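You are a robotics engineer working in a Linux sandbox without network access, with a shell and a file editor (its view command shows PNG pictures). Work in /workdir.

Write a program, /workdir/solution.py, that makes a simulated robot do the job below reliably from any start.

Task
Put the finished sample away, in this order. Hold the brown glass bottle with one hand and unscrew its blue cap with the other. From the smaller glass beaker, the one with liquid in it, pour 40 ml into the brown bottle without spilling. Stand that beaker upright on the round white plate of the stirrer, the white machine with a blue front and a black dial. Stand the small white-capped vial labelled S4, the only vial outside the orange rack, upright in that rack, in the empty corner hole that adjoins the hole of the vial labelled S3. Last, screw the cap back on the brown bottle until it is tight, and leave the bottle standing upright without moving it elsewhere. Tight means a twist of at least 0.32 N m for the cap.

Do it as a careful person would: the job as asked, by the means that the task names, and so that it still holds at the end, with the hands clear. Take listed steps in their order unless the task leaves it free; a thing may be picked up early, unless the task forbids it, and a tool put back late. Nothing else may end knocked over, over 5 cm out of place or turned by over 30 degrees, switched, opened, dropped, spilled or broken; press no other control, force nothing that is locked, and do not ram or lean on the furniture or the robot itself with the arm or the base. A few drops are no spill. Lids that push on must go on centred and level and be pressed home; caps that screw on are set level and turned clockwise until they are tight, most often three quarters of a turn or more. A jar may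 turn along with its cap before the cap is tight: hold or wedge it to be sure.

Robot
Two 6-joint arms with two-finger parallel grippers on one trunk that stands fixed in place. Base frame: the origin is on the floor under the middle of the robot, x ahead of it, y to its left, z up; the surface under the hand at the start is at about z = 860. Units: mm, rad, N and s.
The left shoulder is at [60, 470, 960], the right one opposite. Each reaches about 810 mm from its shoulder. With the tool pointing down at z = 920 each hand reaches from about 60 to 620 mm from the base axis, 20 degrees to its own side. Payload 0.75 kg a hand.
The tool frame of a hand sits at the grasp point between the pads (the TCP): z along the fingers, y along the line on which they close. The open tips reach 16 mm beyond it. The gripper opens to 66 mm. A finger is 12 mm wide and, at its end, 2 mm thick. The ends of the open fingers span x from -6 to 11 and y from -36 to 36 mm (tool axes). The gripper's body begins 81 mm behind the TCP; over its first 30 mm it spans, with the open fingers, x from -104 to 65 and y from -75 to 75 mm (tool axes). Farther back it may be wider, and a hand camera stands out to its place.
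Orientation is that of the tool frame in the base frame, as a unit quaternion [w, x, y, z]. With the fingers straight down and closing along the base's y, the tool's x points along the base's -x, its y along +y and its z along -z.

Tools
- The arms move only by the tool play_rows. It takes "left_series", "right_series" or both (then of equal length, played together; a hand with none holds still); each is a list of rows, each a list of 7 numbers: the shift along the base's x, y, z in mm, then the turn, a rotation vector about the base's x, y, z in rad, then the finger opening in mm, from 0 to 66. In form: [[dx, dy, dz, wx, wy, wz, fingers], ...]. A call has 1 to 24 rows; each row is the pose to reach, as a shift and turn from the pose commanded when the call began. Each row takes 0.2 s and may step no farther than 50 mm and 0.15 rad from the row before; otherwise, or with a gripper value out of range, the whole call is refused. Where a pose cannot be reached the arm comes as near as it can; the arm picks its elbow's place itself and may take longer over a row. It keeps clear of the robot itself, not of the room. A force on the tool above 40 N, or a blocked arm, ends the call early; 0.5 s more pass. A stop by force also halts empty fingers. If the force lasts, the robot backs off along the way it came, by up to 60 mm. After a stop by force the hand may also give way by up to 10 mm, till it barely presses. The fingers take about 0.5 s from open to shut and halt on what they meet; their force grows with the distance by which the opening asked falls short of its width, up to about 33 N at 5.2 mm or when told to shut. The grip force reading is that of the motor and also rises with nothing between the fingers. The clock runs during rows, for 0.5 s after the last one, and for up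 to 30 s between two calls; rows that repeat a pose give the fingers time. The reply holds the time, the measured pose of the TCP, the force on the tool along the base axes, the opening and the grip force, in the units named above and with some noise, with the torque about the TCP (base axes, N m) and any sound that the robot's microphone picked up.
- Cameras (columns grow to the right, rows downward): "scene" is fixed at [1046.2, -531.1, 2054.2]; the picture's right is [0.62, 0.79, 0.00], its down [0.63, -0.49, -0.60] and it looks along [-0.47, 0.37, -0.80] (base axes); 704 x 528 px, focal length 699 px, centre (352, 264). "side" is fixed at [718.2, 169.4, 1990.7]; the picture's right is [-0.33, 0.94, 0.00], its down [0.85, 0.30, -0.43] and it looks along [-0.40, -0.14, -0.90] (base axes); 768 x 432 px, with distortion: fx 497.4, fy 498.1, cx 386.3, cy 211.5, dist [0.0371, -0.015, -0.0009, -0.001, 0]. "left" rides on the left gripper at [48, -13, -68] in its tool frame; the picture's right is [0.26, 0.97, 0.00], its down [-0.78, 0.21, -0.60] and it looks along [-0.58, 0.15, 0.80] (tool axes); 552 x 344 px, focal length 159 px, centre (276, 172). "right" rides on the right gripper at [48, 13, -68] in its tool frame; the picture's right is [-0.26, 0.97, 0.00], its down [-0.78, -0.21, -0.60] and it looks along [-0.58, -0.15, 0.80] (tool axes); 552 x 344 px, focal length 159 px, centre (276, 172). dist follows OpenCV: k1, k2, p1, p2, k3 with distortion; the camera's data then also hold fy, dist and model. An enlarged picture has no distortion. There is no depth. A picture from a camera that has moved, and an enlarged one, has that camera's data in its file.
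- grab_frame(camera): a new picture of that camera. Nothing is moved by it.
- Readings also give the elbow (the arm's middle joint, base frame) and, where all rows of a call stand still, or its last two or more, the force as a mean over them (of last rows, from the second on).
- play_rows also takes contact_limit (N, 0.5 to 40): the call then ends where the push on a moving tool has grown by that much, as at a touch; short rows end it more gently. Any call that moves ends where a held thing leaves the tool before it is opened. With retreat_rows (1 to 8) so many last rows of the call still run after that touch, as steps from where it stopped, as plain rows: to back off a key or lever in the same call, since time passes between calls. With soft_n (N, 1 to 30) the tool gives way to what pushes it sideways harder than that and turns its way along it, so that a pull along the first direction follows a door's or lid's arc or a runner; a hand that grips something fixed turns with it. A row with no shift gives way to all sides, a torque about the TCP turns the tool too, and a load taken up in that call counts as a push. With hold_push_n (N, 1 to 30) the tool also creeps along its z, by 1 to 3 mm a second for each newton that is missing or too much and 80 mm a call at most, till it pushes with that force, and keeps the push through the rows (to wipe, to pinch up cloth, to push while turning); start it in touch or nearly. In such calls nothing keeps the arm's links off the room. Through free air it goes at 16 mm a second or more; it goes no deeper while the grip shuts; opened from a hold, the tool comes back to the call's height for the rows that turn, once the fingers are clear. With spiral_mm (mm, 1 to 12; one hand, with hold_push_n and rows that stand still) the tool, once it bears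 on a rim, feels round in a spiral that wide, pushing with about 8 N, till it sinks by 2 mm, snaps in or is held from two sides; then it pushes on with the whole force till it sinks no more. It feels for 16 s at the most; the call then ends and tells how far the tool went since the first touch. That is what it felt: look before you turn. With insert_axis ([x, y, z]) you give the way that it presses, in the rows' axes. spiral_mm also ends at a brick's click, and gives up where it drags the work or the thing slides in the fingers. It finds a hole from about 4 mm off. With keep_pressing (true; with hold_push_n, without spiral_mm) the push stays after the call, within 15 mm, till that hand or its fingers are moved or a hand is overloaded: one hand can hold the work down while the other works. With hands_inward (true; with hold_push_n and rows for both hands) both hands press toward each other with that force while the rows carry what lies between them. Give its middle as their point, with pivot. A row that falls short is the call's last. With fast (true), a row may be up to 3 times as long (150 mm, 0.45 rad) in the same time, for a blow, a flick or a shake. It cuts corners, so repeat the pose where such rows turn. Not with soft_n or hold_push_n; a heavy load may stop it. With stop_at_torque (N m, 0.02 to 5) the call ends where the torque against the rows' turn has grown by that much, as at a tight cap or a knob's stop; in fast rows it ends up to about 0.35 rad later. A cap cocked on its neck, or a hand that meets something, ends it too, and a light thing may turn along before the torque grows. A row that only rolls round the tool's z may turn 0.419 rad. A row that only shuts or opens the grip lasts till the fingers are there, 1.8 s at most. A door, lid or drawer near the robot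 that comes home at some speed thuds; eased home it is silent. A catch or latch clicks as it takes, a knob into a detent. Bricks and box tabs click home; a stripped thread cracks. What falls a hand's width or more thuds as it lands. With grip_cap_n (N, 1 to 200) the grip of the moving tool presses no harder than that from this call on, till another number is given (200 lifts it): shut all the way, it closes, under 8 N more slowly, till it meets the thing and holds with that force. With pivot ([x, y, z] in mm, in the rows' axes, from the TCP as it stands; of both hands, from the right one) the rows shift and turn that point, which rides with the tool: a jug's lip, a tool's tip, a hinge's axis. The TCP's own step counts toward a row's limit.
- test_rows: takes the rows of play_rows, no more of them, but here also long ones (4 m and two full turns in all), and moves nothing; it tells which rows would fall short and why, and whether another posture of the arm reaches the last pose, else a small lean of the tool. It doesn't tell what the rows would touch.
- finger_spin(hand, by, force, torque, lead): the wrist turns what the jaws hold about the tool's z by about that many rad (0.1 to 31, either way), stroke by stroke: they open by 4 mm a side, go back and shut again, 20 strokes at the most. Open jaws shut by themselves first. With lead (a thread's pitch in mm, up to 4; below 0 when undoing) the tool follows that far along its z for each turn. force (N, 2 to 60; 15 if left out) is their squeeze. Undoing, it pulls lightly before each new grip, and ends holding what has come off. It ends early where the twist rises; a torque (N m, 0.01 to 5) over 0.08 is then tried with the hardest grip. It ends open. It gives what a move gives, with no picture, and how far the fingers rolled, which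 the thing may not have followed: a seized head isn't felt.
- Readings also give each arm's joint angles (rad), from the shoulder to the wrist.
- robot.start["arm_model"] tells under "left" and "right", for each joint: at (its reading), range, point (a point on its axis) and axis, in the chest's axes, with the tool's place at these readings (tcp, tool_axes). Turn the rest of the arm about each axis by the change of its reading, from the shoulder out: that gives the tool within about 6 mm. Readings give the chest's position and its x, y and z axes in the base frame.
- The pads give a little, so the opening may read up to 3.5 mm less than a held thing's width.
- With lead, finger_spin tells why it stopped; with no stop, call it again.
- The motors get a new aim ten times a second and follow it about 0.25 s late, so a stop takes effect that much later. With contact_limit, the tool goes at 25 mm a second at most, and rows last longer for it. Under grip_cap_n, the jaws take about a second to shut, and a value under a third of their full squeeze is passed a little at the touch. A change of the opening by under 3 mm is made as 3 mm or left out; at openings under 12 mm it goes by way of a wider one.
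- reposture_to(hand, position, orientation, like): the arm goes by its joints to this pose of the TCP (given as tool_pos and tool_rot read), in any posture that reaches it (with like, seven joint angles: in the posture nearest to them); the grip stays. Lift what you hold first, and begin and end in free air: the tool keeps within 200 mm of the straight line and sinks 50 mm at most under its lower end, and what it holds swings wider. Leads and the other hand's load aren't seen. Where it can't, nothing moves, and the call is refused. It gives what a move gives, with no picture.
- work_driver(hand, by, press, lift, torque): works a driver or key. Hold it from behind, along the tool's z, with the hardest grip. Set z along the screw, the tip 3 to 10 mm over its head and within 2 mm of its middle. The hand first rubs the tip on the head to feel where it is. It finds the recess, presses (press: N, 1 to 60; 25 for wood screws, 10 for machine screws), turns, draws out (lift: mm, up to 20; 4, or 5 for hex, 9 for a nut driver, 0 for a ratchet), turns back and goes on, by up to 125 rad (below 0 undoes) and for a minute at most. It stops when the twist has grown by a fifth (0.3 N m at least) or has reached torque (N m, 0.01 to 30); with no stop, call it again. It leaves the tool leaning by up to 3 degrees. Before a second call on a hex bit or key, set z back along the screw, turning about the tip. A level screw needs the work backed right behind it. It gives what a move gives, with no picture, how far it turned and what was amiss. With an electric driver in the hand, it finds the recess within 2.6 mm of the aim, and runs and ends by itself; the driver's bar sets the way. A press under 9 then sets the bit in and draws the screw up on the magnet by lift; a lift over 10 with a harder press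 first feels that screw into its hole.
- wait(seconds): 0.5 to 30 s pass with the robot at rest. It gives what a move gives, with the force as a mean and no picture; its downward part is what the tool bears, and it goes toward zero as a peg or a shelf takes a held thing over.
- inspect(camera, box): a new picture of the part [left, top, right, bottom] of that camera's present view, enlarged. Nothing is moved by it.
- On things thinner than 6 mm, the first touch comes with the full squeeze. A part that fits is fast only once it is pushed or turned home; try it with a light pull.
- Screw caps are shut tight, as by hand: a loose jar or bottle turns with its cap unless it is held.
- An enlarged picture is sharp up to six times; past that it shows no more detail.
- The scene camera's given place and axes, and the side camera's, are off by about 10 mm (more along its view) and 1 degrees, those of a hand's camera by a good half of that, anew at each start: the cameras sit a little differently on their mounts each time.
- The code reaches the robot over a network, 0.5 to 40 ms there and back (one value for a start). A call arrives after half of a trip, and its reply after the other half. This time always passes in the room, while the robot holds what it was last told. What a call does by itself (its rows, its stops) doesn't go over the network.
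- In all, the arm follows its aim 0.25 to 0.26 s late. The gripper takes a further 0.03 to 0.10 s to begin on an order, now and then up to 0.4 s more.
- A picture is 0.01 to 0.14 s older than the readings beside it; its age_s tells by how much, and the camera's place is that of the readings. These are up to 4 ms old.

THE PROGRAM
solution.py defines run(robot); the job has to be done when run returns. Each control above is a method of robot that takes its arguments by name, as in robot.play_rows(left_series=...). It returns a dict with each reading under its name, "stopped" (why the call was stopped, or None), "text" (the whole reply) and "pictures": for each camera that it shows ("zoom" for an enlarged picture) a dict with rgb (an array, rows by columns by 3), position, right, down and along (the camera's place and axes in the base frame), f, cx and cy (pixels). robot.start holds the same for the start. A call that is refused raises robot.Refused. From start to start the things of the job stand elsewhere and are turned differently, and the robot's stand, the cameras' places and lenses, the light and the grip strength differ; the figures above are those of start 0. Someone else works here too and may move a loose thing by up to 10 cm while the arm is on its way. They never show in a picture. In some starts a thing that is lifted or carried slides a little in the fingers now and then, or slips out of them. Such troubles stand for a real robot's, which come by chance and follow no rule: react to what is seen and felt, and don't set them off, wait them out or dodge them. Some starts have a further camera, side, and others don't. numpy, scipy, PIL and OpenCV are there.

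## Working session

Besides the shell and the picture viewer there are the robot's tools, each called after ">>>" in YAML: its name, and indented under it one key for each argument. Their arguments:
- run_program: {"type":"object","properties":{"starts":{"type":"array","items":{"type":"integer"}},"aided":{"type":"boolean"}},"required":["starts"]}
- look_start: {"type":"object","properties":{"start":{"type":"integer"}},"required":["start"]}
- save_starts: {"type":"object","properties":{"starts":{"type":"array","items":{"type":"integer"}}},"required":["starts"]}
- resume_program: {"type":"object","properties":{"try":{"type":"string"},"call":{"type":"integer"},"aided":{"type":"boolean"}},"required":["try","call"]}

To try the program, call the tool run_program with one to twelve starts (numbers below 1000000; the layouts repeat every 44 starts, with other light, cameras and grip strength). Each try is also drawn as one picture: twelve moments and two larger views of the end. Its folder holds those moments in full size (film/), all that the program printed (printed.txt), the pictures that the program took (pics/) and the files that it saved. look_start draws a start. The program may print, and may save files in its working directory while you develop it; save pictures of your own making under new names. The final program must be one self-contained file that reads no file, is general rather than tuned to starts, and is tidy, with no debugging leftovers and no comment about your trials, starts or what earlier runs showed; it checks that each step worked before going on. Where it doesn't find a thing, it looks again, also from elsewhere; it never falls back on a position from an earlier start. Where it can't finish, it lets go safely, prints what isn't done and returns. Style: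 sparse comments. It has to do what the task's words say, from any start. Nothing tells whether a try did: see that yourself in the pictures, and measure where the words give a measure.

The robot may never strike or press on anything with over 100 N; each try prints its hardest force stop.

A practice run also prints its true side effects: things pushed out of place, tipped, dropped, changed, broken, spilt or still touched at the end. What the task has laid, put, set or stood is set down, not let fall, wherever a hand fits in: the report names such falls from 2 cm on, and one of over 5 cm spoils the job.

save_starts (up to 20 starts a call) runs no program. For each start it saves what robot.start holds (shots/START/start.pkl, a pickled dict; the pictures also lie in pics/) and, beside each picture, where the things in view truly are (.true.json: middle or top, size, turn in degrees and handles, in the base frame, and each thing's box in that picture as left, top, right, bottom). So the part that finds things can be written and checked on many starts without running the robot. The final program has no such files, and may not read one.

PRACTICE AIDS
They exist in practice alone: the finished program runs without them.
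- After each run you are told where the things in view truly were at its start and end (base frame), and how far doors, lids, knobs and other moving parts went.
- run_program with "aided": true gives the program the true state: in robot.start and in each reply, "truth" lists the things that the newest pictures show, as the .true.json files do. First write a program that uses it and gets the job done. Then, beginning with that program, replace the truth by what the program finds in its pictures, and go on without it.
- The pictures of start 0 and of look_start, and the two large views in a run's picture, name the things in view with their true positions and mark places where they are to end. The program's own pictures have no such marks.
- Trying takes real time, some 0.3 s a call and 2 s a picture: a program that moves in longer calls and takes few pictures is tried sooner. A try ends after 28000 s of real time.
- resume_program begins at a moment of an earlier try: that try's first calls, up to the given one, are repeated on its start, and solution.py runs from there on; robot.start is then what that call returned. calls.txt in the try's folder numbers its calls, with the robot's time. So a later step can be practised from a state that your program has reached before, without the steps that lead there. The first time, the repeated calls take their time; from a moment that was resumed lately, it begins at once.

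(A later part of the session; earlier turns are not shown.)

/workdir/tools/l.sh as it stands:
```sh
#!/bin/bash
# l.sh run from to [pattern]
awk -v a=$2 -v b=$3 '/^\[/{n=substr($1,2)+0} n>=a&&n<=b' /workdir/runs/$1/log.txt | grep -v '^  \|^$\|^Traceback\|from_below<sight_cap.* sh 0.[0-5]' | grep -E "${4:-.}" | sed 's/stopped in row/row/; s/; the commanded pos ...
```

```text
truly, at the end (base frame, mm): lab bottle middle [347.0, -88.0, 928.0], turned 6.0 degrees; small beaker middle [696.0, -220.0, 966.0], turned 23.0 degrees; stirrer plate top [700.0, -220.0, 930.0], turned -90.0 degrees; sample vial middle [586.0, 32.0, 892.0], turned -76.0 degrees; vial rack back third hole top [583.0, 34.0, 864.0], turned -87.0 degrees; measuring cylinder middle [540.0, -540.0, 985.0], turned -90.0 degrees; fluorescence detector zero key middle [601.0, 540.0, 992.0], slid to -0.0 (shut 0.0, open 1.0); sponge middle [525.0, -350.0, 873.0]; fluorescence detector read key middle [601.0, 540.0, 961.0], slid to -0.0 (shut 0.0, open 1.0); mixer cup middle [630.0, -430.0, 951.0], slid to -0.0 (shut 0.0, open 4.0); cap middle [347.0, -88.0, 989.0], turned -97.0 degrees; fluorescence detector ok key middle [600.0, 568.0, 953.0], slid to -0.0 (shut 0.0, open 1.0); medium beaker middle [535.0, -210.0, 907.0], turned -70.0 degrees; cell lid middle [694.0, 411.0, 1059.0], turned to -0.0 degrees (shut 0.0, open 120.0); vortex mixer middle [630.0, -430.0, 899.0], turned -95.0 degrees; glass syringe middle [537.0, 274.0, 865.0], turned 86.0 degrees
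truly, parts that move: fluorescence detector zero key slides from 0 (shut) to 1 (open) mm: -0 at the start, -0 to -0 on the way, -0 at the end; fluorescence detector read key slides from 0 (shut) to 1 (open) mm: -0 at the start, -0 to -0 on the way, -0 at the end; fluorescence detector ok key slides from 0 (shut) to 1 (open) mm: -0 at the start, -0 to -0 on the way, -0 at the end; cell lid turns from 0 (shut) to 120 (open) degrees: -0 at the start, -0 to -0 on the way, -0 at the end; stirrer dial turns from 0 (shut) to 180 (open) degrees: 0 at the start, 0 to 0 on the way, 0 at the end; mixer cup slides from 0 (shut) to 4 (open) mm: -0 at the start, -0 to -0 on the way, -0 at the end; spare eject button slides from 0 (shut) to 2 (open) mm: -0 at the start, -0 to -0 on the way, -0 at the end; spare disc tray slides from 0 (shut) to 140 (open) mm: 0 at the start, 0 to 0 on the way, 0 at the end
Poured 40.8 ml.
DONE [55.3, 14.6] 0.79 8.8

start 214: the program ran to its end; ended at 908 s after 519 calls; force stops 0; side effects: none; picture: runs/063_start214/film.png
truly, at the start (base frame, mm): lab bottle middle [388.0, -103.0, 928.0], turned 50.0 degrees; small beaker middle [435.0, -264.0, 896.0], turned 106.0 degrees; stirrer plate top [700.0, -170.0, 930.0], turned -90.0 degrees; sample vial middle [400.0, 50.0, 888.0], turned -90.0 degrees; vial rack back third hole top [583.0, 84.0, 864.0], turned -87.0 degrees; cap middle [388.0, -103.0, 989.0], turned 50.0 degrees; fluorescence detector zero key middle [601.0, 591.0, 992.0], slid to -0.0 (shut 0.0, open 1.0); fluorescence detector read key middle [601.0, 591.0, 961.0], slid to -0.0 (shut 0.0, open 1.0); fluorescence detector ok key middle [600.0, 619.0, 953.0], slid to -0.0 (shut 0.0, open 1.0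); medium beaker middle [535.0, -160.0, 907.0], turned -70.0 degrees; cell lid middle [694.0, 461.0, 1059.0], turned to -0.0 degrees (shut 0.0, open 120.0); vial cap middle [400.0, 50.0, 914.0], turned -90.0 degrees; glass syringe middle [537.0, 324.0, 865.0], turned 86.0 degrees; sponge middle [525.0, -300.0, 873.0]; sealed reference cell middle [608.0, 339.0, 891.0], turned -94.0 degrees; sealed reference cell middle [606.0, 313.0, 891.0], turned -94.0 degrees
truly, at the end (base frame, mm): lab bottle middle [366.0, -7.0, 928.0], turned 49.0 degrees; small beaker middle [702.0, -170.0, 966.0], turned 102.0 degrees; stirrer plate top [700.0, -170.0, 930.0], turned -90.0 degrees; sample vial middle [584.0, 82.0, 892.0], turned -4.0 degrees; vial rack back third hole top [583.0, 84.0, 864.0], turned -87.0 degrees; measuring cylinder middle [540.0, -490.0, 985.0], turned -90.0 degrees; fluorescence detector zero key middle [601.0, 591.0, 992.0], slid to -0.0 (shut 0.0, open 1.0); sponge middle [525.0, -300.0, 873.0]; mixer cup middle [630.0, -380.0, 951.0], slid to -0.0 (shut 0.0, open 4.0); fluorescence detector read key middle [601.0, 591.0, 961.0], slid to -0.0 (shut 0.0, open 1.0); glass syringe middle [537.0, 324.0, 865.0], turned 86.0 degrees; weighing dish middle [538.0, -585.0, 871.0], turned -90.0 degrees; jar lid middle [535.0, -670.0, 929.0], turned -100.0 degrees; cell lid middle [694.0, 461.0, 1059.0], turned to -0.0 degrees (shut 0.0, open 120.0); fluorescence detector ok key middle [600.0, 619.0, 953.0], slid to -0.0 (shut 0.0, open 1.0); sealed reference cell middle [608.0, 339.0, 891.0], turned -94.0 degrees
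truly, parts that move: fluorescence detector zero key slides from 0 (shut) to 1 (open) mm: -0 at the start, -0 to -0 on the way, -0 at the end; fluorescence detector read key slides from 0 (shut) to 1 (open) mm: -0 at the start, -0 to -0 on the way, -0 at the end; fluorescence detector ok key slides from 0 (shut) to 1 (open) mm: -0 at the start, -0 to -0 on the way, -0 at the end; cell lid turns from 0 (shut) to 120 (open) degrees: -0 at the start, -0 to -0 on the way, -0 at the end; stirrer dial turns from 0 (shut) to 180 (open) degrees: 0 at the start, 0 to 0 on the way, 0 at the end; mixer cup slides from 0 (shut) to 4 (open) mm: -0 at the start, -0 to -0 on the way, -0 at the end; syringe plunger slides from 0 (shut) to 60 (open) mm: -0 at the start, -0 to -0 on the way, -0 at the end; spare eject button slides from 0 (shut) to 2 (open) mm: -0 at the start, -0 to -0 on the way, -0 at the end
searched brown bottle 137
Poured 39.4 ml.
DONE [57.8, 20.2, 18.4] 0.81 7.7

start 215: the program ran to its end; ended at 815 s after 456 calls; force stops 0; side effects: none; picture: runs/063_start215/film.png
truly, at the start (base frame, mm): lab bottle middle [394.0, -67.0, 928.0], turned -160.0 degrees; small beaker middle [380.0, -207.0, 896.0], turned -38.0 degrees; stirrer plate top [700.0, -120.0, 930.0], turned -90.0 degrees; sample vial middle [400.0, 100.0, 888.0], turned -90.0 degrees; vial rack back third hole top [583.0, 134.0, 864.0], turned -87.0 degrees; cap middle [394.0, -67.0, 989.0], turned -160.0 degrees; fluorescence detector zero key middle [601.0, 641.0, 992.0], slid to -0.0 (shut 0.0, open 1.0); fluorescence detector ex key middle [600.0, 660.0, 999.0], slid to -0.0 (shut 0.0, open 1.0); glass syringe middle [537.0, 374.0, 865.0], turned 86.0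 degrees; medium beaker middle [535.0, -110.0, 907.0], turned -70.0 degrees; fluorescence detector em key middle [600.0, 660.0, 984.0], slid to -0.0 (shut 0.0, open 1.0); fluorescence detector digit three key middle [600.0, 677.0, 999.0], slid to -0.0 (shut 0.0, open 1.0); fluorescence detector read key middle [601.0, 641.0, 961.0], slid to -0.0 (shut 0.0, open 1.0); fluorescence detector digit six key middle [600.0, 677.0, 984.0], slid to -0.0 (shut 0.0, open 1.0); fluorescence detector digit two key middle [599.0, 694.0, 999.0], slid to -0.0 (shut 0.0, open 1.0); sponge middle [525.0, -250.0, 873.0]
truly, at the end (base frame, mm): lab bottle middle [391.0, -64.0, 928.0], turned -164.0 degrees; small beaker middle [697.0, -119.0, 966.0], turned -48.0 degrees; stirrer plate top [700.0, -120.0, 930.0], turned -90.0 degrees; sample vial middle [585.0, 134.0, 892.0], turned -75.0 degrees; vial rack back third hole top [583.0, 134.0, 864.0], turned -87.0 degrees; measuring cylinder middle [540.0, -440.0, 985.0], turned -90.0 degrees; jar lid middle [535.0, -620.0, 929.0], turned -100.0 degrees; glass syringe middle [537.0, 374.0, 865.0], turned 86.0 degrees; weighing dish middle [538.0, -535.0, 871.0], turned -90.0 degrees; syringe plunger middle [531.0, 296.0, 865.0], slid to -0.0 (shut 0.0, open 60.0); vial cap middle [537.0, 216.0, 918.0], turned -100.0 degrees; mixer cup middle [630.0, -330.0, 951.0], slid to -0.0 (shut 0.0, open 4.0); salt jar middle [535.0, -620.0, 896.0], turned -100.0 degrees; sponge middle [525.0, -250.0, 873.0]; fluorescence detector zero key middle [601.0, 641.0, 992.0], slid to -0.0 (shut 0.0, open 1.0); sealed reference cell middle [608.0, 389.0, 891.0], turned -94.0 degrees
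truly, parts that move: fluorescence detector zero key slides from 0 (shut) to 1 (open) mm: -0 at the start, -0 to -0 on the way, -0 at the end; fluorescence detector ex key slides from 0 (shut) to 1 (open) mm: -0 at the start, -0 to -0 on the way, -0 at the end; fluorescence detector em key slides from 0 (shut) to 1 (open) mm: -0 at the start, -0 to -0 on the way, -0 at the end; fluorescence detector digit three key slides from 0 (shut) to 1 (open) mm: -0 at the start, -0 to -0 on the way, -0 at the end; fluorescence detector read key slides from 0 (shut) to 1 (open) mm: -0 at the start, -0 to -0 on the way, -0 at the end; fluorescence detector digit six key slides from 0 (shut) to 1 (open) mm: -0 at the start, -0 to -0 on the way, -0 at the end; fluorescence detector digit two key slides from 0 (shut) to 1 (open) mm: -0 at the start, -0 to -0 on the way, -0 at the end; cell lid turns from 0 (shut) to 120 (open) degrees: -0 at the start, -0 to -0 on the way, -0 at the end
Poured 39.1 ml.
DONE [55.5, 16.4] 0.87 7.5

start 216: the program ran to its end; ended at 1082 s after 622 calls; force stops 0; side effects: none; picture: runs/063_start216/film.png
truly, at the start (base frame, mm): lab bottle middle [393.0, -50.0, 928.0], turned 99.0 degrees; small beaker middle [373.0, -190.0, 896.0], turned -172.0 degrees; stirrer plate top [700.0, -120.0, 930.0], turned -90.0 degrees; sample vial middle [400.0, 100.0, 888.0], turned -90.0 degrees; vial rack back third hole top [583.0, 134.0, 864.0], turned -87.0 degrees; measuring cylinder middle [540.0, -440.0, 985.0], turned -90.0 degrees; jar lid middle [535.0, -620.0, 929.0], turned -100.0 degrees; weighing dish middle [538.0, -535.0, 871.0], turned -90.0 degrees; fluorescence detector zero key middle [601.0, 641.0, 992.0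], slid to -0.0 (shut 0.0, open 1.0); salt jar middle [535.0, -620.0, 896.0], turned -100.0 degrees; glass syringe middle [537.0, 374.0, 865.0], turned 86.0 degrees; fluorescence detector read key middle [601.0, 641.0, 961.0], slid to -0.0 (shut 0.0, open 1.0); bottle cap middle [560.0, -735.0, 983.0], turned -80.0 degrees; cell lid middle [694.0, 511.0, 1059.0], turned to -0.0 degrees (shut 0.0, open 120.0); syringe plunger middle [531.0, 296.0, 865.0], slid to -0.0 (shut 0.0, open 60.0); mixer cup middle [630.0, -330.0, 951.0], slid to -0.0 (shut 0.0, open 4.0)
truly, at the end (base frame, mm): lab bottle middle [389.0, -45.0, 928.0], turned 93.0 degrees; small beaker middle [703.0, -118.0, 966.0], turned 164.0 degrees; stirrer plate top [700.0, -120.0, 930.0], turned -90.0 degrees; sample vial middle [585.0, 132.0, 892.0], turned -76.0 degrees; vial rack back third hole top [583.0, 134.0, 864.0], turned -87.0 degrees; measuring cylinder middle [540.0, -440.0, 985.0], turned -90.0 degrees; jar lid middle [535.0, -620.0, 929.0], turned -100.0 degrees; glass syringe middle [537.0, 374.0, 865.0], turned 86.0 degrees; weighing dish middle [538.0, -535.0, 871.0], turned -90.0 degrees; mixer cup middle [630.0, -330.0, 951.0], slid to -0.0 (shut 0.0, open 4.0); syringe plunger middle [531.0, 296.0, 865.0], slid to -0.0 (shut 0.0, open 60.0); sponge middle [525.0, -250.0, 873.0]; fluorescence detector zero key middle [601.0, 641.0, 992.0], slid to -0.0 (shut 0.0, open 1.0); salt jar middle [535.0, -620.0, 896.0], turned -100.0 degrees; vial cap middle [537.0, 216.0, 918.0], turned -100.0 degrees; sealed reference cell middle [608.0, 389.0, 891.0], turned -94.0 degrees
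truly, parts that move: fluorescence detector zero key slides from 0 (shut) to 1 (open) mm: -0 at the start, -0 to -0 on the way, -0 at the end; fluorescence detector read key slides from 0 (shut) to 1 (open) mm: -0 at the start, -0 to -0 on the way, -0 at the end; cell lid turns from 0 (shut) to 120 (open) degrees: -0 at the start, -0 to -0 on the way, -0 at the end; syringe plunger slides from 0 (shut) to 60 (open) mm: -0 at the start, -0 to -0 on the way, -0 at the end; mixer cup slides from 0 (shut) to 4 (open) mm: -0 at the start, -0 to -0 on the way, -0 at the end; tare key slides from 0 (shut) to 2 (open) mm: -0 at the start, -0 to -0 on the way, -0 at the end; fluorescence detector ok key slides from 0 (shut) to 1 (open) mm: -0 at the start, -0 to -0 on the way, -0 at the end; stirrer dial turns from 0 (shut) to 180 (open) degrees: 0 at the start, 0 to 0 on the way, 0 at the end
FAIL pour 237 Failed('the small beaker has slid in the fingers')
Poured 38.6 ml.
DONE [58.2, 21.3, 21.2, 20.9, 19.5] 1.0 7.9

start 217: the program ran to its end; ended at 791 s after 476 calls; force stops 0; side effects: none; picture: runs/063_start217/film.png
truly, at the start (base frame, mm): lab bottle middle [372.0, -98.0, 928.0], turned -25.0 degrees; small beaker middle [406.0, -291.0, 896.0], turned 21.0 degrees; stirrer plate top [700.0, -220.0, 930.0], turned -90.0 degrees; sample vial middle [400.0, 0.0, 888.0], turned -90.0 degrees; vial rack back third hole top [583.0, 34.0, 864.0], turned -87.0 degrees; cap middle [372.0, -98.0, 989.0], turned -25.0 degrees; fluorescence detector zero key middle [601.0, 541.0, 992.0], slid to -0.0 (shut 0.0, open 1.0); fluorescence detector read key middle [601.0, 541.0, 961.0], slid to -0.0 (shut 0.0, open 1.0); fluorescence detector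 ok key middle [600.0, 569.0, 953.0], slid to -0.0 (shut 0.0, open 1.0); vial cap middle [400.0, 0.0, 914.0], turned -90.0 degrees; medium beaker middle [535.0, -210.0, 907.0], turned -70.0 degrees; cell lid middle [694.0, 411.0, 1059.0], turned to -0.0 degrees (shut 0.0, open 120.0); bottle cap middle [650.0, -95.0, 1023.0], turned -90.0 degrees; sponge middle [525.0, -350.0, 873.0]; glass syringe middle [537.0, 274.0, 865.0], turned 86.0 degrees; stirrer dial middle [586.0, -259.0, 894.0], turned to 0.0 degrees (shut 0.0, open 180.0)
truly, at the end (base frame, mm): lab bottle middle [369.0, -98.0, 928.0], turned -23.0 degrees; small beaker middle [697.0, -220.0, 966.0], turned 12.0 degrees; stirrer plate top [700.0, -220.0, 930.0], turned -90.0 degrees; sample vial middle [586.0, 32.0, 892.0], turned -76.0 degrees; vial rack back third hole top [583.0, 34.0, 864.0], turned -87.0 degrees; measuring cylinder middle [540.0, -540.0, 985.0], turned -90.0 degrees; fluorescence detector zero key middle [601.0, 541.0, 992.0], slid to -0.0 (shut 0.0, open 1.0); sponge middle [525.0, -350.0, 873.0]; fluorescence detector read key middle [601.0, 541.0, 961.0], slid to -0.0 (shut 0.0, open 1.0); cap middle [369.0, -98.0, 989.0], turned -66.0 degrees; mixer cup middle [630.0, -430.0, 951.0], slid to -0.0 (shut 0.0, open 4.0); fluorescence detector ok key middle [600.0, 569.0, 953.0], slid to -0.0 (shut 0.0, open 1.0); medium beaker middle [535.0, -210.0, 907.0], turned -70.0 degrees; cell lid middle [694.0, 411.0, 1059.0], turned to -0.0 degrees (shut 0.0, open 120.0); vortex mixer middle [630.0, -430.0, 899.0], turned -95.0 degrees; stirrer dial middle [586.0, -259.0, 894.0], turned to 0.0 degrees (shut 0.0, open 180.0)
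truly, parts that move: fluorescence detector zero key slides from 0 (shut) to 1 (open) mm: -0 at the start, -0 to -0 on the way, -0 at the end; fluorescence detector read key slides from 0 (shut) to 1 (open) mm: -0 at the start, -0 to -0 on the way, -0 at the end; fluorescence detector ok key slides from 0 (shut) to 1 (open) mm: -0 at the start, -0 to -0 on the way, -0 at the end; cell lid turns from 0 (shut) to 120 (open) degrees: -0 at the start, -0 to -0 on the way, -0 at the end; stirrer dial turns from 0 (shut) to 180 (open) degrees: 0 at the start, 0 to 0 on the way, 0 at the end; mixer cup slides from 0 (shut) to 4 (open) mm: -0 at the start, -0 to -0 on the way, -0 at the end; spare eject button slides from 0 (shut) to 2 (open) mm: -0 at the start, -0 to -0 on the way, -0 at the end; syringe plunger slides from 0 (shut) to 60 (open) mm: -0 at the start, -0 to -0 on the way, -0 at the end
Poured 38.7 ml.
FAIL stand 223 Failed('the small beaker has slid in the fingers')
DONE [54.9, 16.2] 1.06 7.5

start 218: the program ran to its end; ended at 905 s after 529 calls; force stops 0; side effects: none; picture: runs/063_start218/film.png
truly, at the start (base frame, mm): lab bottle middle [352.0, -61.0, 928.0], turned 25.0 degrees; small beaker middle [422.0, -186.0, 896.0], turned 66.0 degrees; stirrer plate top [700.0, -120.0, 930.0], turned -90.0 degrees; sample vial middle [400.0, 100.0, 888.0], turned -90.0 degrees; vial rack back third hole top [583.0, 134.0, 864.0], turned -87.0 degrees; cap middle [352.0, -61.0, 989.0], turned 25.0 degrees; fluorescence detector zero key middle [601.0, 640.0, 992.0], slid to -0.0 (shut 0.0, open 1.0); glass syringe middle [537.0, 374.0, 865.0], turned 86.0 degrees; fluorescence detector read key middle [601.0, 640.0, 961.0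], slid to -0.0 (shut 0.0, open 1.0); vial cap middle [400.0, 100.0, 914.0], turned -90.0 degrees; cell lid middle [694.0, 511.0, 1059.0], turned to -0.0 degrees (shut 0.0, open 120.0); syringe plunger middle [531.0, 296.0, 865.0], slid to -0.0 (shut 0.0, open 60.0); fluorescence detector ok key middle [600.0, 668.0, 953.0], slid to -0.0 (shut 0.0, open 1.0); sealed reference cell middle [608.0, 389.0, 891.0], turned -94.0 degrees; medium beaker middle [535.0, -110.0, 907.0], turned -70.0 degrees; sealed reference cell middle [606.0, 363.0, 891.0], turned -94.0 degrees
truly, at the end (base frame, mm): lab bottle middle [346.0, -60.0, 928.0], turned 23.0 degrees; small beaker middle [697.0, -122.0, 966.0], turned 55.0 degrees; stirrer plate top [700.0, -120.0, 930.0], turned -90.0 degrees; sample vial middle [585.0, 134.0, 892.0], turned -76.0 degrees; vial rack back third hole top [583.0, 134.0, 864.0], turned -87.0 degrees; measuring cylinder middle [540.0, -440.0, 985.0], turned -90.0 degrees; jar lid middle [535.0, -620.0, 929.0], turned -100.0 degrees; glass syringe middle [537.0, 374.0, 865.0], turned 86.0 degrees; weighing dish middle [538.0, -535.0, 871.0], turned -90.0 degrees; syringe plunger middle [531.0, 296.0, 865.0], slid to -0.0 (shut 0.0, open 60.0); vial cap middle [537.0, 216.0, 918.0], turned -100.0 degrees; fluorescence detector zero key middle [601.0, 640.0, 992.0], slid to -0.0 (shut 0.0, open 1.0); sealed reference cell middle [608.0, 389.0, 891.0], turned -94.0 degrees; mixer cup middle [630.0, -330.0, 951.0], slid to -0.0 (shut 0.0, open 4.0); sealed reference cell middle [606.0, 363.0, 891.0], turned -94.0 degrees; salt jar middle [535.0, -620.0, 896.0], turned -100.0 degrees
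truly, parts that move: fluorescence detector zero key slides from 0 (shut) to 1 (open) mm: -0 at the start, -0 to -0 on the way, -0 at the end; fluorescence detector read key slides from 0 (shut) to 1 (open) mm: -0 at the start, -0 to -0 on the way, -0 at the end; cell lid turns from 0 (shut) to 120 (open) degrees: -0 at the start, -0 to -0 on the way, -0 at the end; syringe plunger slides from 0 (shut) to 60 (open) mm: -0 at the start, -0 to -0 on the way, -0 at the end; fluorescence detector ok key slides from 0 (shut) to 1 (open) mm: -0 at the start, -0 to -0 on the way, -0 at the end; mixer cup slides from 0 (shut) to 4 (open) mm: -0 at the start, -0 to -0 on the way, -0 at the end; stirrer dial turns from 0 (shut) to 180 (open) degrees: 0 at the start, 0 to 0 on the way, 0 at the end; spare eject button slides from 0 (shut) to 2 (open) mm: -0 at the start, -0 to -0 on the way, -0 at the end
Poured 38.7 ml.
DONE [57.1, 19.3, 19.2, 18.4] 1.0 7.6
```

```bash
cd /workdir && ls runs | tail -15 && W=200 tools/l.sh 063_start207 195 218
```

```text
062_start309
062_start310
062_start311
063_start207
063_start208
063_start209
063_start210
063_start211
063_start212
063_start213
063_start214
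063_start215
063_start216
063_start217
063_start218
[196 t395] fit Bottle mind n80 sh 0.54 [465.7 -69. 0.6] moved [-1.3 -1.6 0.1] tilt0.0 err [-6.3 2. 0.6]
[198 t398] review Beaker put<pour NEW turn [-0.7 -8. -0.1] foot [-5.7 0.1 4.2] err [-4.7 4. 1.7] tilt 4.20 3
[206 t413] ease put 16.86 [-3.5 -1. 5.2] T-0.06 [436.2 -281.6 2.6]
[211 t419] Traceback (most recent call last):
<run_path>.Failed: the right hand is held up
```

```bash
cd /workdir && wc -l src/*.py && cat src/h_beaker.py
```

```text
  383 src/a_core.py
  214 src/b_survey.py
  179 src/c_fit.py
  280 src/d_things.py
  241 src/e_hand.py
  173 src/f_job.py
  322 src/g_bottle.py
  184 src/h_beaker.py
   96 src/i_vial.py
   30 src/z_run.py
 2102 total


class Pouring:
    """The right hand pours, reads the beaker's level on the bench and tops up what is missing."""

    WANTED, GRIP, PITCH, SLIDE = 40.0, 38.0, np.radians(35), 13.0

    def __init__(self, job):
        self.job, self.hand, self.beaker, self.bottle = job, job.right, job.beaker, job.bottle
        self.before = self.spout = self.missed = None
        self.poured = 0.0

    def viewpoints(self, heading):
        place = at(self.beaker.place, 0)
        return [(facing(heading, 1.45), place + 125 * UP + 10 * level(heading)),
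                (facing(heading, 1.0), place + 112 * UP - 48 * level(heading))]

    def grasp_way(self, heading, place):
        R = facing(heading, self.PITCH)
        return [(R, place + self.GRIP * UP - back * level(heading) + up * UP) for back, up in ((60, 35), (45, 12), (20, 4), (0, 0))]

    def plan_look(self):
        toward = bearing(self.beaker.place - self.hand.base)
        return self.hand.best([(abs(swerve), self.viewpoints(toward + swerve)) for swerve in np.arange(-1.2, 1.3, 0.2)], width=OPEN)

    def measure(self):
        """How much is in the beaker, by two pictures from the hand and one from the scene camera."""
        self.hand.fingers(OPEN, rest=0)
        views, = self.job.inspect(self.hand, self.beaker, self.plan_look)
        place, amounts = self.beaker.place, []
        for view in [self.job.bench.zoom(self.beaker.middle(), 55)] + views:
            if self.beaker.confirm(view):
                amounts.append(self.beaker.content(view))
                if view is views[0]:
                    self.spout = self.beaker.spout(view)
        self.beaker.place = place
        amounts = [amount for amount in amounts if amount is not None]
        if not amounts:
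            raise Failed('the level in the beaker does not show')
        return float(np.median(amounts))

    def pouring(self, side, direction, tilt, up=0.0):
        """Axes and foot of the beaker when it pours over the rim at this side of the hand, into this direction."""
        axes = turn(tilt * np.cross(UP, level(direction))) @ rot_z(direction - side)
        lip = at(self.bottle.place, Bottle.MOUTH + 7 + min(25, 11 / np.tan(max(tilt, 0.1))) + up) - 6 * level(direction)
        return axes, lip - axes @ (Beaker.RIM * level(side) + Beaker.HEIGHT * UP)

    def plan_pour(self):
        """Heading of the grasp, side of the rim to pour over (clear of the spout) and direction to pour in."""
        hand, place = self.hand, self.beaker.place
        toward, onward = bearing(place - hand.base), bearing(self.bottle.place - hand.base)
        seat = facing(0, self.PITCH)
        plans = []
        for side in np.arange(-1.0, 1.1, 0.25):
            ways = []
            for direction in onward + side + np.arange(-1.2, 1.3, 0.15):
                tipped = [self.pouring(side, direction, *way) for way in ((0.5, 50), (0.6, 0), (0.9, 0), (1.2, 0), (1.47, 0))]
                ways.append((0.5 * abs(direction - side - onward) + 0.8 * abs(side),
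                             [(axes @ seat, foot + self.GRIP * axes[:, 2]) for axes, foot in tipped], direction))
            grasps = [(abs(swerve), self.grasp_way(toward + swerve, place), toward + swerve) for swerve in np.arange(-0.9, 1.0, 0.15)
                      if abs(wrap(toward + swerve + side - self.spout)) > 0.8]
            try:
                first, _, heading = hand.cheapest(grasps, [self.beaker], OPEN)
                second, _, direction = hand.cheapest(ways, [self.beaker], 52)
            except Failed:
                continue
            plans.append((first + second, heading, side, direction))
        if not plans:
            raise Failed('there is no room to pour')
        return min(plans)[1:]

    def lift(self, heading):
        """Grasp the beaker and lift it a little."""
        hand, beaker = self.hand, self.beaker
        way = self.grasp_way(heading, beaker.place)
        hand.go(*way[0], speed=120)
        if not beaker.confirm(hand.look(beaker.middle(), beaker.size())):
            raise Failed('the beaker is no longer where it was')
        way = self.grasp_way(heading, beaker.place)
        hand.reach(*way[1])
        hand.settle(*way[1], across=2.0, height=3.0, tries=3)
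        hand.reach(*way[3], speed=45)
        hand.settle(*way[3], across=1.2, height=2.0)
        hand.shut(beaker.name, 48, 56)
        hand.take(beaker, heading, self.GRIP)
        hand.reach(*hand.carrying(rot_z(heading), beaker.place + 40 * UP))
        hand.review(self.SLIDE)

    def back_off(self, heading):
        R, p = self.hand.pose()
        self.hand.reach(R, p - 48 * level(heading) + 24 * UP)
        self.hand.reach(R, p - 65 * level(heading) + 60 * UP, speed=100)

    def check_bottle(self):
        """The bottle has to show where it was measured. Less of it will do if it has proved to be hidden there."""
        bottle = self.bottle
        shown = 0.12 if self.missed is not None and apart(self.missed, bottle.place) < 4 else 0.0
        for look in (self.hand.look, self.job.bench.zoom):
            place, _, share = fit([look(bottle.middle(), bottle.size())], bottle.BODY, bottle.place, reaches=(8, 4, 2, 1.3))
            if apart(place, bottle.place) < 7:
                shown += max(0, share[0] - 0.12)
            if shown > 0.2:
                return
        self.missed = bottle.place
        raise Failed('the bottle is not seen under the beaker')

    def tip(self, side, direction, content, end):
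        """Tilt the beaker over the bottle's mouth as far as end, and back."""
        hand, slid = self.hand, None
        tilt = start = Beaker.tilt_for(content) - 0.11

        def pose(tilt, up=0.0):
            return hand.carrying(*self.pouring(side, direction, tilt, up))

        hand.go(*pose(0.5, 50), speed=140)
        hand.review(self.SLIDE)
        self.check_bottle()
        self.before = content
        try:
            hand.along([pose(0.5 + s * (start - 0.5), 50 - 50 * s) for s in hand.eased(9)])
            for _ in range(3):
                last, slid = slid, hand.review(self.SLIDE)
                if slid == last:
                    break
                lip = hand.seat[1] + hand.seat[0] @ (Beaker.RIM * level(side) + Beaker.HEIGHT * UP)
                hand.line(*pose(start), speed=25)
                hand.settle(*pose(start), across=1.5, height=2.0, point=lip, tries=4)
            # A turn in the fingers is known only roughly, and too little can be topped up.
            doubt = np.clip(norm(turn_of(hand.seat[0] @ hand.first_seat[0].T)), 0.02, 0.08) if slid else 0
            tilt = end - doubt
            # One go without a halt, so that it does not dribble, and slow at the end, so that it does not gush.
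            ahead = np.r_[0, np.cumsum(np.clip(0.003 * np.arange(60) - 0.022, 0.008, 0.025))]
            hand.along([pose(a) for a in tilt - ahead[::-1] if a > start], rest=2)
            hand.call('wait', seconds=5)
        finally:
            hand.along([pose(tilt + s * (0.5 - tilt), 20 * s ** 2) for s in hand.eased(10)])

    def pour(self):
        hand = self.hand
        self.job.look_at(hand, self.bottle)
        for further in (0, 0, 1, 2, 3, 4):
            content = self.measure()
            if self.before is not None:
                self.poured, self.before = self.poured + self.before - content, None
            missing = self.WANTED - self.poured
            if missing < (2.0 if further > 1 else 1.5):
                return print(f'Poured {self.poured:.1f} ml.')
            if content < missing:
                raise Failed('too little is left in the beaker')
            # A long stream draws more after it than the tilt alone would give.
            end = Beaker.tilt_for(content - missing) - 0.0052 * np.sqrt(missing) + 0.004 + 0.009 * further
            heading, side, direction = self.plan_pour()
            self.lift(heading)
            self.tip(side, direction, content, end)
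            home = hand.home[1]
            hand.go(*hand.carrying(rot_z(heading), home + 40 * UP), speed=140)
            hand.put(heading, home)
            self.back_off(heading)
        raise Failed('the amount is not right yet')

    def carry_to_plate(self):
        hand, job, plate = self.hand, self.job, self.job.plate
        job.look_at(hand, plate)
        job.inspect(hand, self.beaker, self.plan_look)
        home = self.beaker.place
        toward = bearing(home - hand.base)
        _, heading = hand.best([(abs(swerve), self.grasp_way(toward + swerve, home), toward + swerve)
                                for swerve in np.arange(-0.9, 1.0, 0.15)], [self.beaker], OPEN)
        self.lift(heading)
        hand.reach(*hand.carrying(rot_z(heading), home + 135 * UP), speed=100)
        heading, foot = bearing(plate.place - hand.base), plate.place + Plate.TOP * UP
        axes = rot_z(heading)
        hand.go(*hand.carrying(axes, foot + 65 * UP - 170 * level(heading)), speed=140)
        hand.review(self.SLIDE)
        hand.reach(*hand.carrying(axes, foot + 45 * UP - 30 * level(heading)), speed=90)
        hand.put(heading, foot)
        self.back_off(heading)
        hand.reach(facing(heading, 0.9), hand.pose()[1] - 30 * level(heading) + 30 * UP, speed=100)

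    def stand(self):
        plate = self.job.plate
        if apart(self.beaker.place, plate.place) > 60:
            self.carry_to_plate()
        self.job.verify(self.hand, self.beaker, plate.place + Plate.TOP * UP, 35)
```

```bash
cd /workdir && cat src/e_hand.py
```

```text
class Slipped(Failed):
    """What a hand held has left it."""


def block(xs, ys, zs, step=14):
    grid = np.stack(np.meshgrid(*[np.linspace(a, b, 2 + int(abs(b - a) / step)) for a, b in (xs, ys, zs)]), -1).reshape(-1, 3)
    return grid[np.any((grid == grid.min(0)) | (grid == grid.max(0)), axis=1)]


class Hand(Arm):
    """An arm with its shape, what it holds, and moves that keep clear of the things around."""

    BODY = np.vstack([block((31, 65), (-30, 30), (-85, -51)), block((-104, -25), (-22, 22), (-125, -81)),
                      block((-22, 22), (-75, 75), (-111, -81)), block((-30, 30), (-30, 30), (-215, -111), 25)])
    FINGER = np.array([(x, y, 16 - d) for d in (0, 7, 14, 22, 30, 40, 52, 65, 80)
                       for x in np.linspace(-1 - 0.36 * min(d, 60), 8.5 + 0.33 * min(d, 65), 3)
                       for y in (0.1 * d, 3 + 0.42 * min(d, 55))])

    def __init__(self, robot, side, things, watch):
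        super().__init__(robot, side)
        self.things, self.watch = things, watch
        self.load = self.seat = self.first_seat = self.load_width = self.home = None

    def cloud(self, q, width=None):
        """Points on hand, forearm and load."""
        R, p, _, joints = self.chain(q + self.offsets(q))
        finger = self.FINGER + [0, (self.width if width is None else width) / 2, 0]
        points = [self.BODY, finger, finger * [1, -1, 1]]
        if self.load:
            radius, height = self.load.outline[-1]
            points.append(self.seat[1] + np.vstack([ring(radius, 0, 12), ring(radius, height, 12)]) @ self.seat[0].T)
        fore = np.linspace(joints[2], joints[3], 8)[:, None] + 32 * np.vstack([np.eye(3), -np.eye(3)])
        return np.vstack([p + np.vstack(points) @ R.T, fore.reshape(-1, 3)])

    def beside(self, q, width):
        """This hand for planning, with the other one at these joint readings."""
        hand = copy.copy(self)
        hand.other = copy.copy(self.other)
        hand.other.q, hand.other.width = q, width
        return hand

    def room(self, path, skip=(), width=None):
        """Least distance to the bench, the things on it and the other hand along joint readings."""
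        points = np.vstack([self.cloud(q, width) for q in path])
        gaps = [thing.gap(points) for thing in self.things if thing.place is not None and thing is not self.load and thing not in skip]
        other = cKDTree(self.other.cloud(self.other.q)).query(points, distance_upper_bound=60)[0].min()
        return min(*gaps, other - 5, points[:, 2].min() - BENCH + 8, 50)

    def cost(self, poses, skip=(), width=None):
        """What lack of room and of reach at these poses counts for."""
        path = self.trace(poses)
        room = 0 if path is None else self.room(path, skip, width)
        if room < 3:
            return np.inf
        stretches = [self.stretch(q) for q in path]
        return (0.1 * max(0, 20 - room) + 0.2 * max(0, 10 - room)
                + 0.04 * max(0, max(stretches) - 570) + 0.1 * max(0, 115 - min(stretches)))

    def cheapest(self, options, skip=(), width=None):
        """Of (cost, poses, ...) the cheapest, with its whole cost."""
        found, least = None, np.inf
        for option in sorted(options, key=lambda option: option[0]):
            if option[0] >= least:
                break
            cost = option[0] + self.cost(option[1], skip, width)
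            if cost < least:
                found, least = option, cost
        if found is None:
            raise Failed(f'the {self.side} hand has no room or reach')
        return least, *found[1:]

    def best(self, options, skip=(), width=None):
        return self.cheapest(options, skip, width)[1:]

    def play(self, aims, grip=None, **options):
        stop = super().play(aims, grip, **options)
        if self.load and self.grip == 0 and (self.width < self.load_width - 8 or 'left the' in (stop or '')):
            thing, self.load = self.load, None
            thing.place = at(self.pose()[1], 0)
            raise Slipped(f'the {thing.name} slipped from the {self.side} hand')
        return stop

    def raised(self, q, lift, stretch=575):
        """Joint readings with the tool higher, drawn back as far as its reach needs."""
        R, p = self.pose(q)
        for back in np.arange(0, 200, 10):
            higher = self.solve(R, p + lift * UP - back * level(q[0]), q)
            if higher is not None and self.stretch(higher) < max(stretch, self.stretch(q) + 2):
                return higher
        return q

    def rise(self, height=200):
        """Go up, at first as straight as the arm can."""
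        for most, stretch, speed in ((32, 596, 60), (np.inf, 575, 120)):
            lift = min(most, BENCH + height - self.pose()[1][2])
            if lift > 8:
                self.reach(*self.pose(self.raised(self.q, lift, stretch)), speed)

    def arrived(self, R, p, within):
        Rn, pn = self.pose()
        return norm(p - pn) < within and norm(turn_of(R @ Rn.T)) < 0.2

    def lowness(self, q):
        """How far the hand has to rise to pass over the things, wherever they may have been moved to."""
        lack = BENCH + 155 - self.cloud(q)[:, 2].min()
        return lack if lack > 10 else 0

    def route(self, goal, least):
        """Stops on a free way to joint readings, which are reached from at least so far above."""
        wanted, routes = min(30, self.room([self.q]) - 2, self.room([goal]) - 2), []
        for first, last in ((0, 0), (60, 0), (0, 60), (60, 60), (130, 60), (60, 130), (130, 130), (200, 200)):
            stops = [self.raised(q, lift) for q, lift in ((self.q, first), (goal, max(last, least))) if lift] + [goal]
            path = np.vstack([np.linspace(a, b, 3 + int(12 * np.abs(b - a).max())) for a, b in zip([self.q] + stops, stops)])
            routes.append((self.room(path), stops))
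            if routes[-1][0] >= wanted:
                break
        room, stops = max(routes, key=lambda route: route[0])
        if room < min(wanted, 8):
            raise Failed(f'the {self.side} hand finds no free way')
        return stops

    def travel(self, goal, speed=180.0):
        """Go to joint readings: up, across and down, unless they are close by."""
        if goal is None or self.room([goal]) < -3:
            raise Failed(f'the {self.side} hand has no room or reach')
        for _ in range(3):
            p, low = self.pose()[1], self.lowness(goal)
            far = apart(p, self.pose(goal)[1]) > 75
            if far:
                self.rise(p[2] - BENCH + self.lowness(self.q))
            for q in self.route(goal, low if far else 0):
                stop = self.swing(q, speed, rest=int(q is goal))
                if stop:
                    break
                if low:
                    self.watch()
            if not stop and self.arrived(*self.pose(goal), 30):
                # With the wrist almost straight, the hand creeps on after its readings have come to rest.
                if abs(goal[4]) < 0.35:
                    self.call('wait', seconds=2)
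                return
        raise Failed(f'the {self.side} arm is held up')

    def go(self, R, p, speed=180.0):
        self.travel(self.solve(R, p), speed)

    def reach(self, R, p, speed=60.0):
        """A straight move that has to arrive."""
        for _ in range(2):
            if not self.line(R, p, speed) and self.arrived(R, p, 12):
                return
        raise Failed(f'the {self.side} hand is held up')

    def along(self, poses, **options):
        """Pass through true poses, one a row."""
        path = self.trace(poses, self.q)
        if path is None:
            raise Failed(f'the {self.side} hand does not reach so far')
        return self.follow(path, **options)

    def shut(self, name, least, most):
        self.fingers(0, rest=2)
        if not least < self.width < most:
            width = self.width
            self.fingers(OPEN)
            raise Failed(f'the fingers shut to {width:.0f} mm on the {name}')

    def take(self, thing, heading, height, foot=None):
        """Note how an upright thing sits in the shut fingers, which hold it at this height."""
        foot = thing.place if foot is None else foot
        R, p = self.pose()
        up = unit(R.T @ UP * [1, 0, 1])
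        middle = R.T @ (foot + height * UP - p) * [1, 0, 1]
        ahead = R.T @ level(heading)
        ahead = unit(ahead - up * (ahead @ up))
        self.load, self.load_width, self.home = thing, self.width, (heading, foot)
        self.seat = self.first_seat = np.column_stack([ahead, np.cross(up, ahead), up]), middle - height * up

    def carried(self):
        """Axes and foot of the load."""
        R, p = self.pose()
        return R @ self.seat[0], p + R @ self.seat[1]

    def carrying(self, axes, foot):
        """The tool's pose that gives the load these axes and this foot."""
        R = axes @ self.seat[0].T
        return R, foot - R @ self.seat[1]

    def review(self, limit=np.inf):
        """Measure how the load sits now; gives how far it has slid since it was taken, which may not pass the limit."""
        view, (R, p) = self.look(), self.pose()
        self.seat = self.load.follow(view.placed(R.T @ view.R, R.T @ (view.p - p)), *self.seat)
        axes, foot = (now - first for now, first in zip(self.seat, self.first_seat))
        slid = max(norm(foot), norm(foot + self.load.outline[-1][1] * axes[:, 2]))
        if slid > limit:
            raise Failed(f'the {self.load.name} has slid in the fingers')
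        return slid

    def hover(self, axes, foot, across, height=2.5, tries=6):
        """Bring the load to rest with these axes at this foot."""
        return self.settle(*self.carrying(axes, foot), across, height, point=self.seat[1], tries=tries)

    def ease(self, axes, foot):
        """Lower the load in steps, till it is at this foot or held up; gives the way that is left."""
        start = height = self.carried()[1][2]
        stuck, strain = 0.0, np.zeros(6)
        for _ in range(30):
            if height < foot[2] + 1.5:
                break
            self.nudge(*self.carrying(axes, np.r_[foot[:2], height - 3]), [0.25, 0.25, 1.0], 0.03, self.seat[1])
            moved = height - self.carried()[1][2]
            height -= moved
            stuck, strain = (0.0, 0.0) if moved > 2 else (stuck + 3 - moved, strain + self.aim - self.q - self.lag)
            if stuck > (2.5 + 2 * self.give()) * (1 if height < start - 2 else 2):
                self.play([self.q + self.lag - s * strain for s in (0.5, 1)])
                self.aim = self.q
                break
        return height - foot[2]

    def feel_in(self):
        """Feel round on a rim; tells whether that ended before its time ran out."""
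        return bool(self.play([self.q + self.lag] * 3, hold_push_n=4, spiral_mm=4, insert_axis=[0, 0, -1]))

    def put(self, heading, foot):
        """Set the load down and open the fingers."""
        axes = rot_z(heading)
        self.review()
        self.reach(*self.carrying(axes, foot + 12 * UP))
        self.hover(axes, foot + 10 * UP, across=2.0, height=3.0, tries=3)
        self.ease(axes, foot - 15 * UP)
        self.let_go()

    def let_go(self, opening=OPEN):
        if self.load:
            self.load.place, self.load = self.carried()[1], None
        if self.push.any():
            self.press(0)
        self.play([self.q + 0.3 * self.lag])
        self.fingers(opening, rest=2)
```

```bash
cd /workdir && grep -n -A25 "^\[211" runs/063_start207/log.txt | cut -c1-220 | head -60; grep -n -B6 -A25 "^\[215" runs/063_start208/log.txt | cut -c1-220 | head -70
```

```text
62:[211 t419] Traceback (most recent call last):
63-  File "solution.py", line 2225, in run
64-    step(); break
65-    ~~~~^^
66-  File "solution.py", line 1950, in pour
67-    self.back_off(heading)
68-    ~~~~~~~~~~~~~^^^^^^^^^
69-  File "solution.py", line 1884, in back_off
70-    self.hand.reach(R, p - 65 * level(heading) + 60 * UP, speed=100)
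71-    ~~~~~~~~~~~~~~~^^^^^^^^^^^^^^^^^^^^^^^^^^^^^^^^^^^^^^^^^^^^^^^^^
72-  File "solution.py", line 1210, in reach
73-    raise Failed(f'the {self.side} hand is held up')
74-<run_path>.Failed: the right hand is held up
75-
76-[220 t434] fit Bottle confirm<confirm<g sh 0.48 [466.7 -67.7   0.4] moved [-0.4 -0.3  0.4] tilt0.0 err [-5.3  3.3  0.4]
77-[220 t434] Bottle.confirm True False blue -15.28
78-[223 t441] fit Bottle confirm<confirm<g sh 0.45 [467.1 -67.6   0.8] moved [0.4 0.2 0.8] tilt0.0 err [-4.9  3.4  0.8]
79-[223 t441] Bottle.confirm True False blue -14.59
80-[226 t444] fit Bottle mind n80 sh 0.56 [465.6 -68.9   0.8] moved [-1.5 -1.3  0. ] tilt0.0 err [-6.4  2.1  0.8]
81-[228 t446] fit Bottle mind n80 sh 0.56 [465.6 -68.9   0.9] moved [-1.5 -1.3  0.1] tilt0.0 err [-6.4  2.1  0.9]
82-[229 t446] fit Beaker confirm<inspect<measure sh 0.65 [ 436.7 -281.    -0.8] moved [ 0.5  0.6 -0.8] tilt0.0 err [-3.3  5.  -0.8]
83-[231 t448] fit Bottle mind n80 sh 0.57 [465.6 -68.9   0.9] moved [-1.5 -1.3  0.1] tilt0.0 err [-6.4  2.1  0.9]
84-[232 t448] fit Beaker confirm<inspect<measure sh 0.53 [ 434.9 -281.4    1.8] moved [-1.8 -0.5  1.8] tilt0.0 err [-5.1  4.6  1.8]
85-[233 t448] fit Beaker confirm<measure<g sh 0.73 [ 435.5 -281.3    1.2] moved [0.5 0.1 1.2] tilt0.0 err [-4.5  4.7  1.2]
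86-[233 t448] Beaker.content 23.27
87-[233 t448] fit Beaker confirm<measure<g sh 0.65 [ 436.7 -281.    -0.8] moved [ 1.2  0.4 -0.8] tilt0.0 err [-3.3  5.  -0.8]
57-[189 t381] review Beaker tip<g same err [-4.4 -2.8  0.5] tilt 54.08 54
58-[193 t397] Pouring.tip 3138.37 77.30 77.01
59-[196 t403] fit Bottle mind n84 sh 0.68 [404.3 -61.   -0.4] moved [-1.1 -2.5 -0.2] tilt0.0 err [-3.7 -4.  -0.4]
60-[198 t406] fit Bottle mind n84 sh 0.65 [404.3 -61.   -0.3] moved [-1.1 -2.4 -0.2] tilt0.0 err [-3.7 -4.  -0.3]
61-[200 t408] review Beaker put<pour same err [-6.2 -1.6  0.5] tilt 0.35 0
62-[208 t423] Hand.ease put 14.36 [ 1.  -0.5  9.4] T-0.06 [ 372.9 -263.4    0.1]
63:[215 t432] Traceback (most recent call last):
64-  File "solution.py", line 2225, in run
65-    step(); break
66-    ~~~~^^
67-  File "solution.py", line 1934, in pour
68-    content = self.measure()
69-  File "solution.py", line 2165, in g
70-    out=f(self,*a,**k); m=after(self,out,*a); m and say(cls.__name__+'.'+name,m); return out
71-  File "solution.py", line 1821, in measure
72-    views, = self.job.inspect(self.hand, self.beaker, self.plan_look)
73-             ~~~~~~~~~~~~~~~~^^^^^^^^^^^^^^^^^^^^^^^^^^^^^^^^^^^^^^^^
74-  File "solution.py", line 1404, in inspect
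75-    hand.go(R, p)
76-    ~~~~~~~^^^^^^
77-  File "solution.py", line 1203, in go
78-    self.travel(self.solve(R, p), speed)
79-    ~~~~~~~~~~~^^^^^^^^^^^^^^^^^^^^^^^^^
80-  File "solution.py", line 2176, in travel
81-    return _travel(s,goal,*a,**k)
82-  File "solution.py", line 1188, in travel
83-    self.rise(p[2] - BENCH + self.lowness(self.q))
84-    ~~~~~~~~~^^^^^^^^^^^^^^^^^^^^^^^^^^^^^^^^^^^^^
85-  File "solution.py", line 1155, in rise
86-    self.reach(*self.pose(self.raised(self.q, lift, stretch)), speed)
87-    ~~~~~~~~~~^^^^^^^^^^^^^^^^^^^^^^^^^^^^^^^^^^^^^^^^^^^^^^^^^^^^^^^
88-  File "solution.py", line 1210, in reach
```

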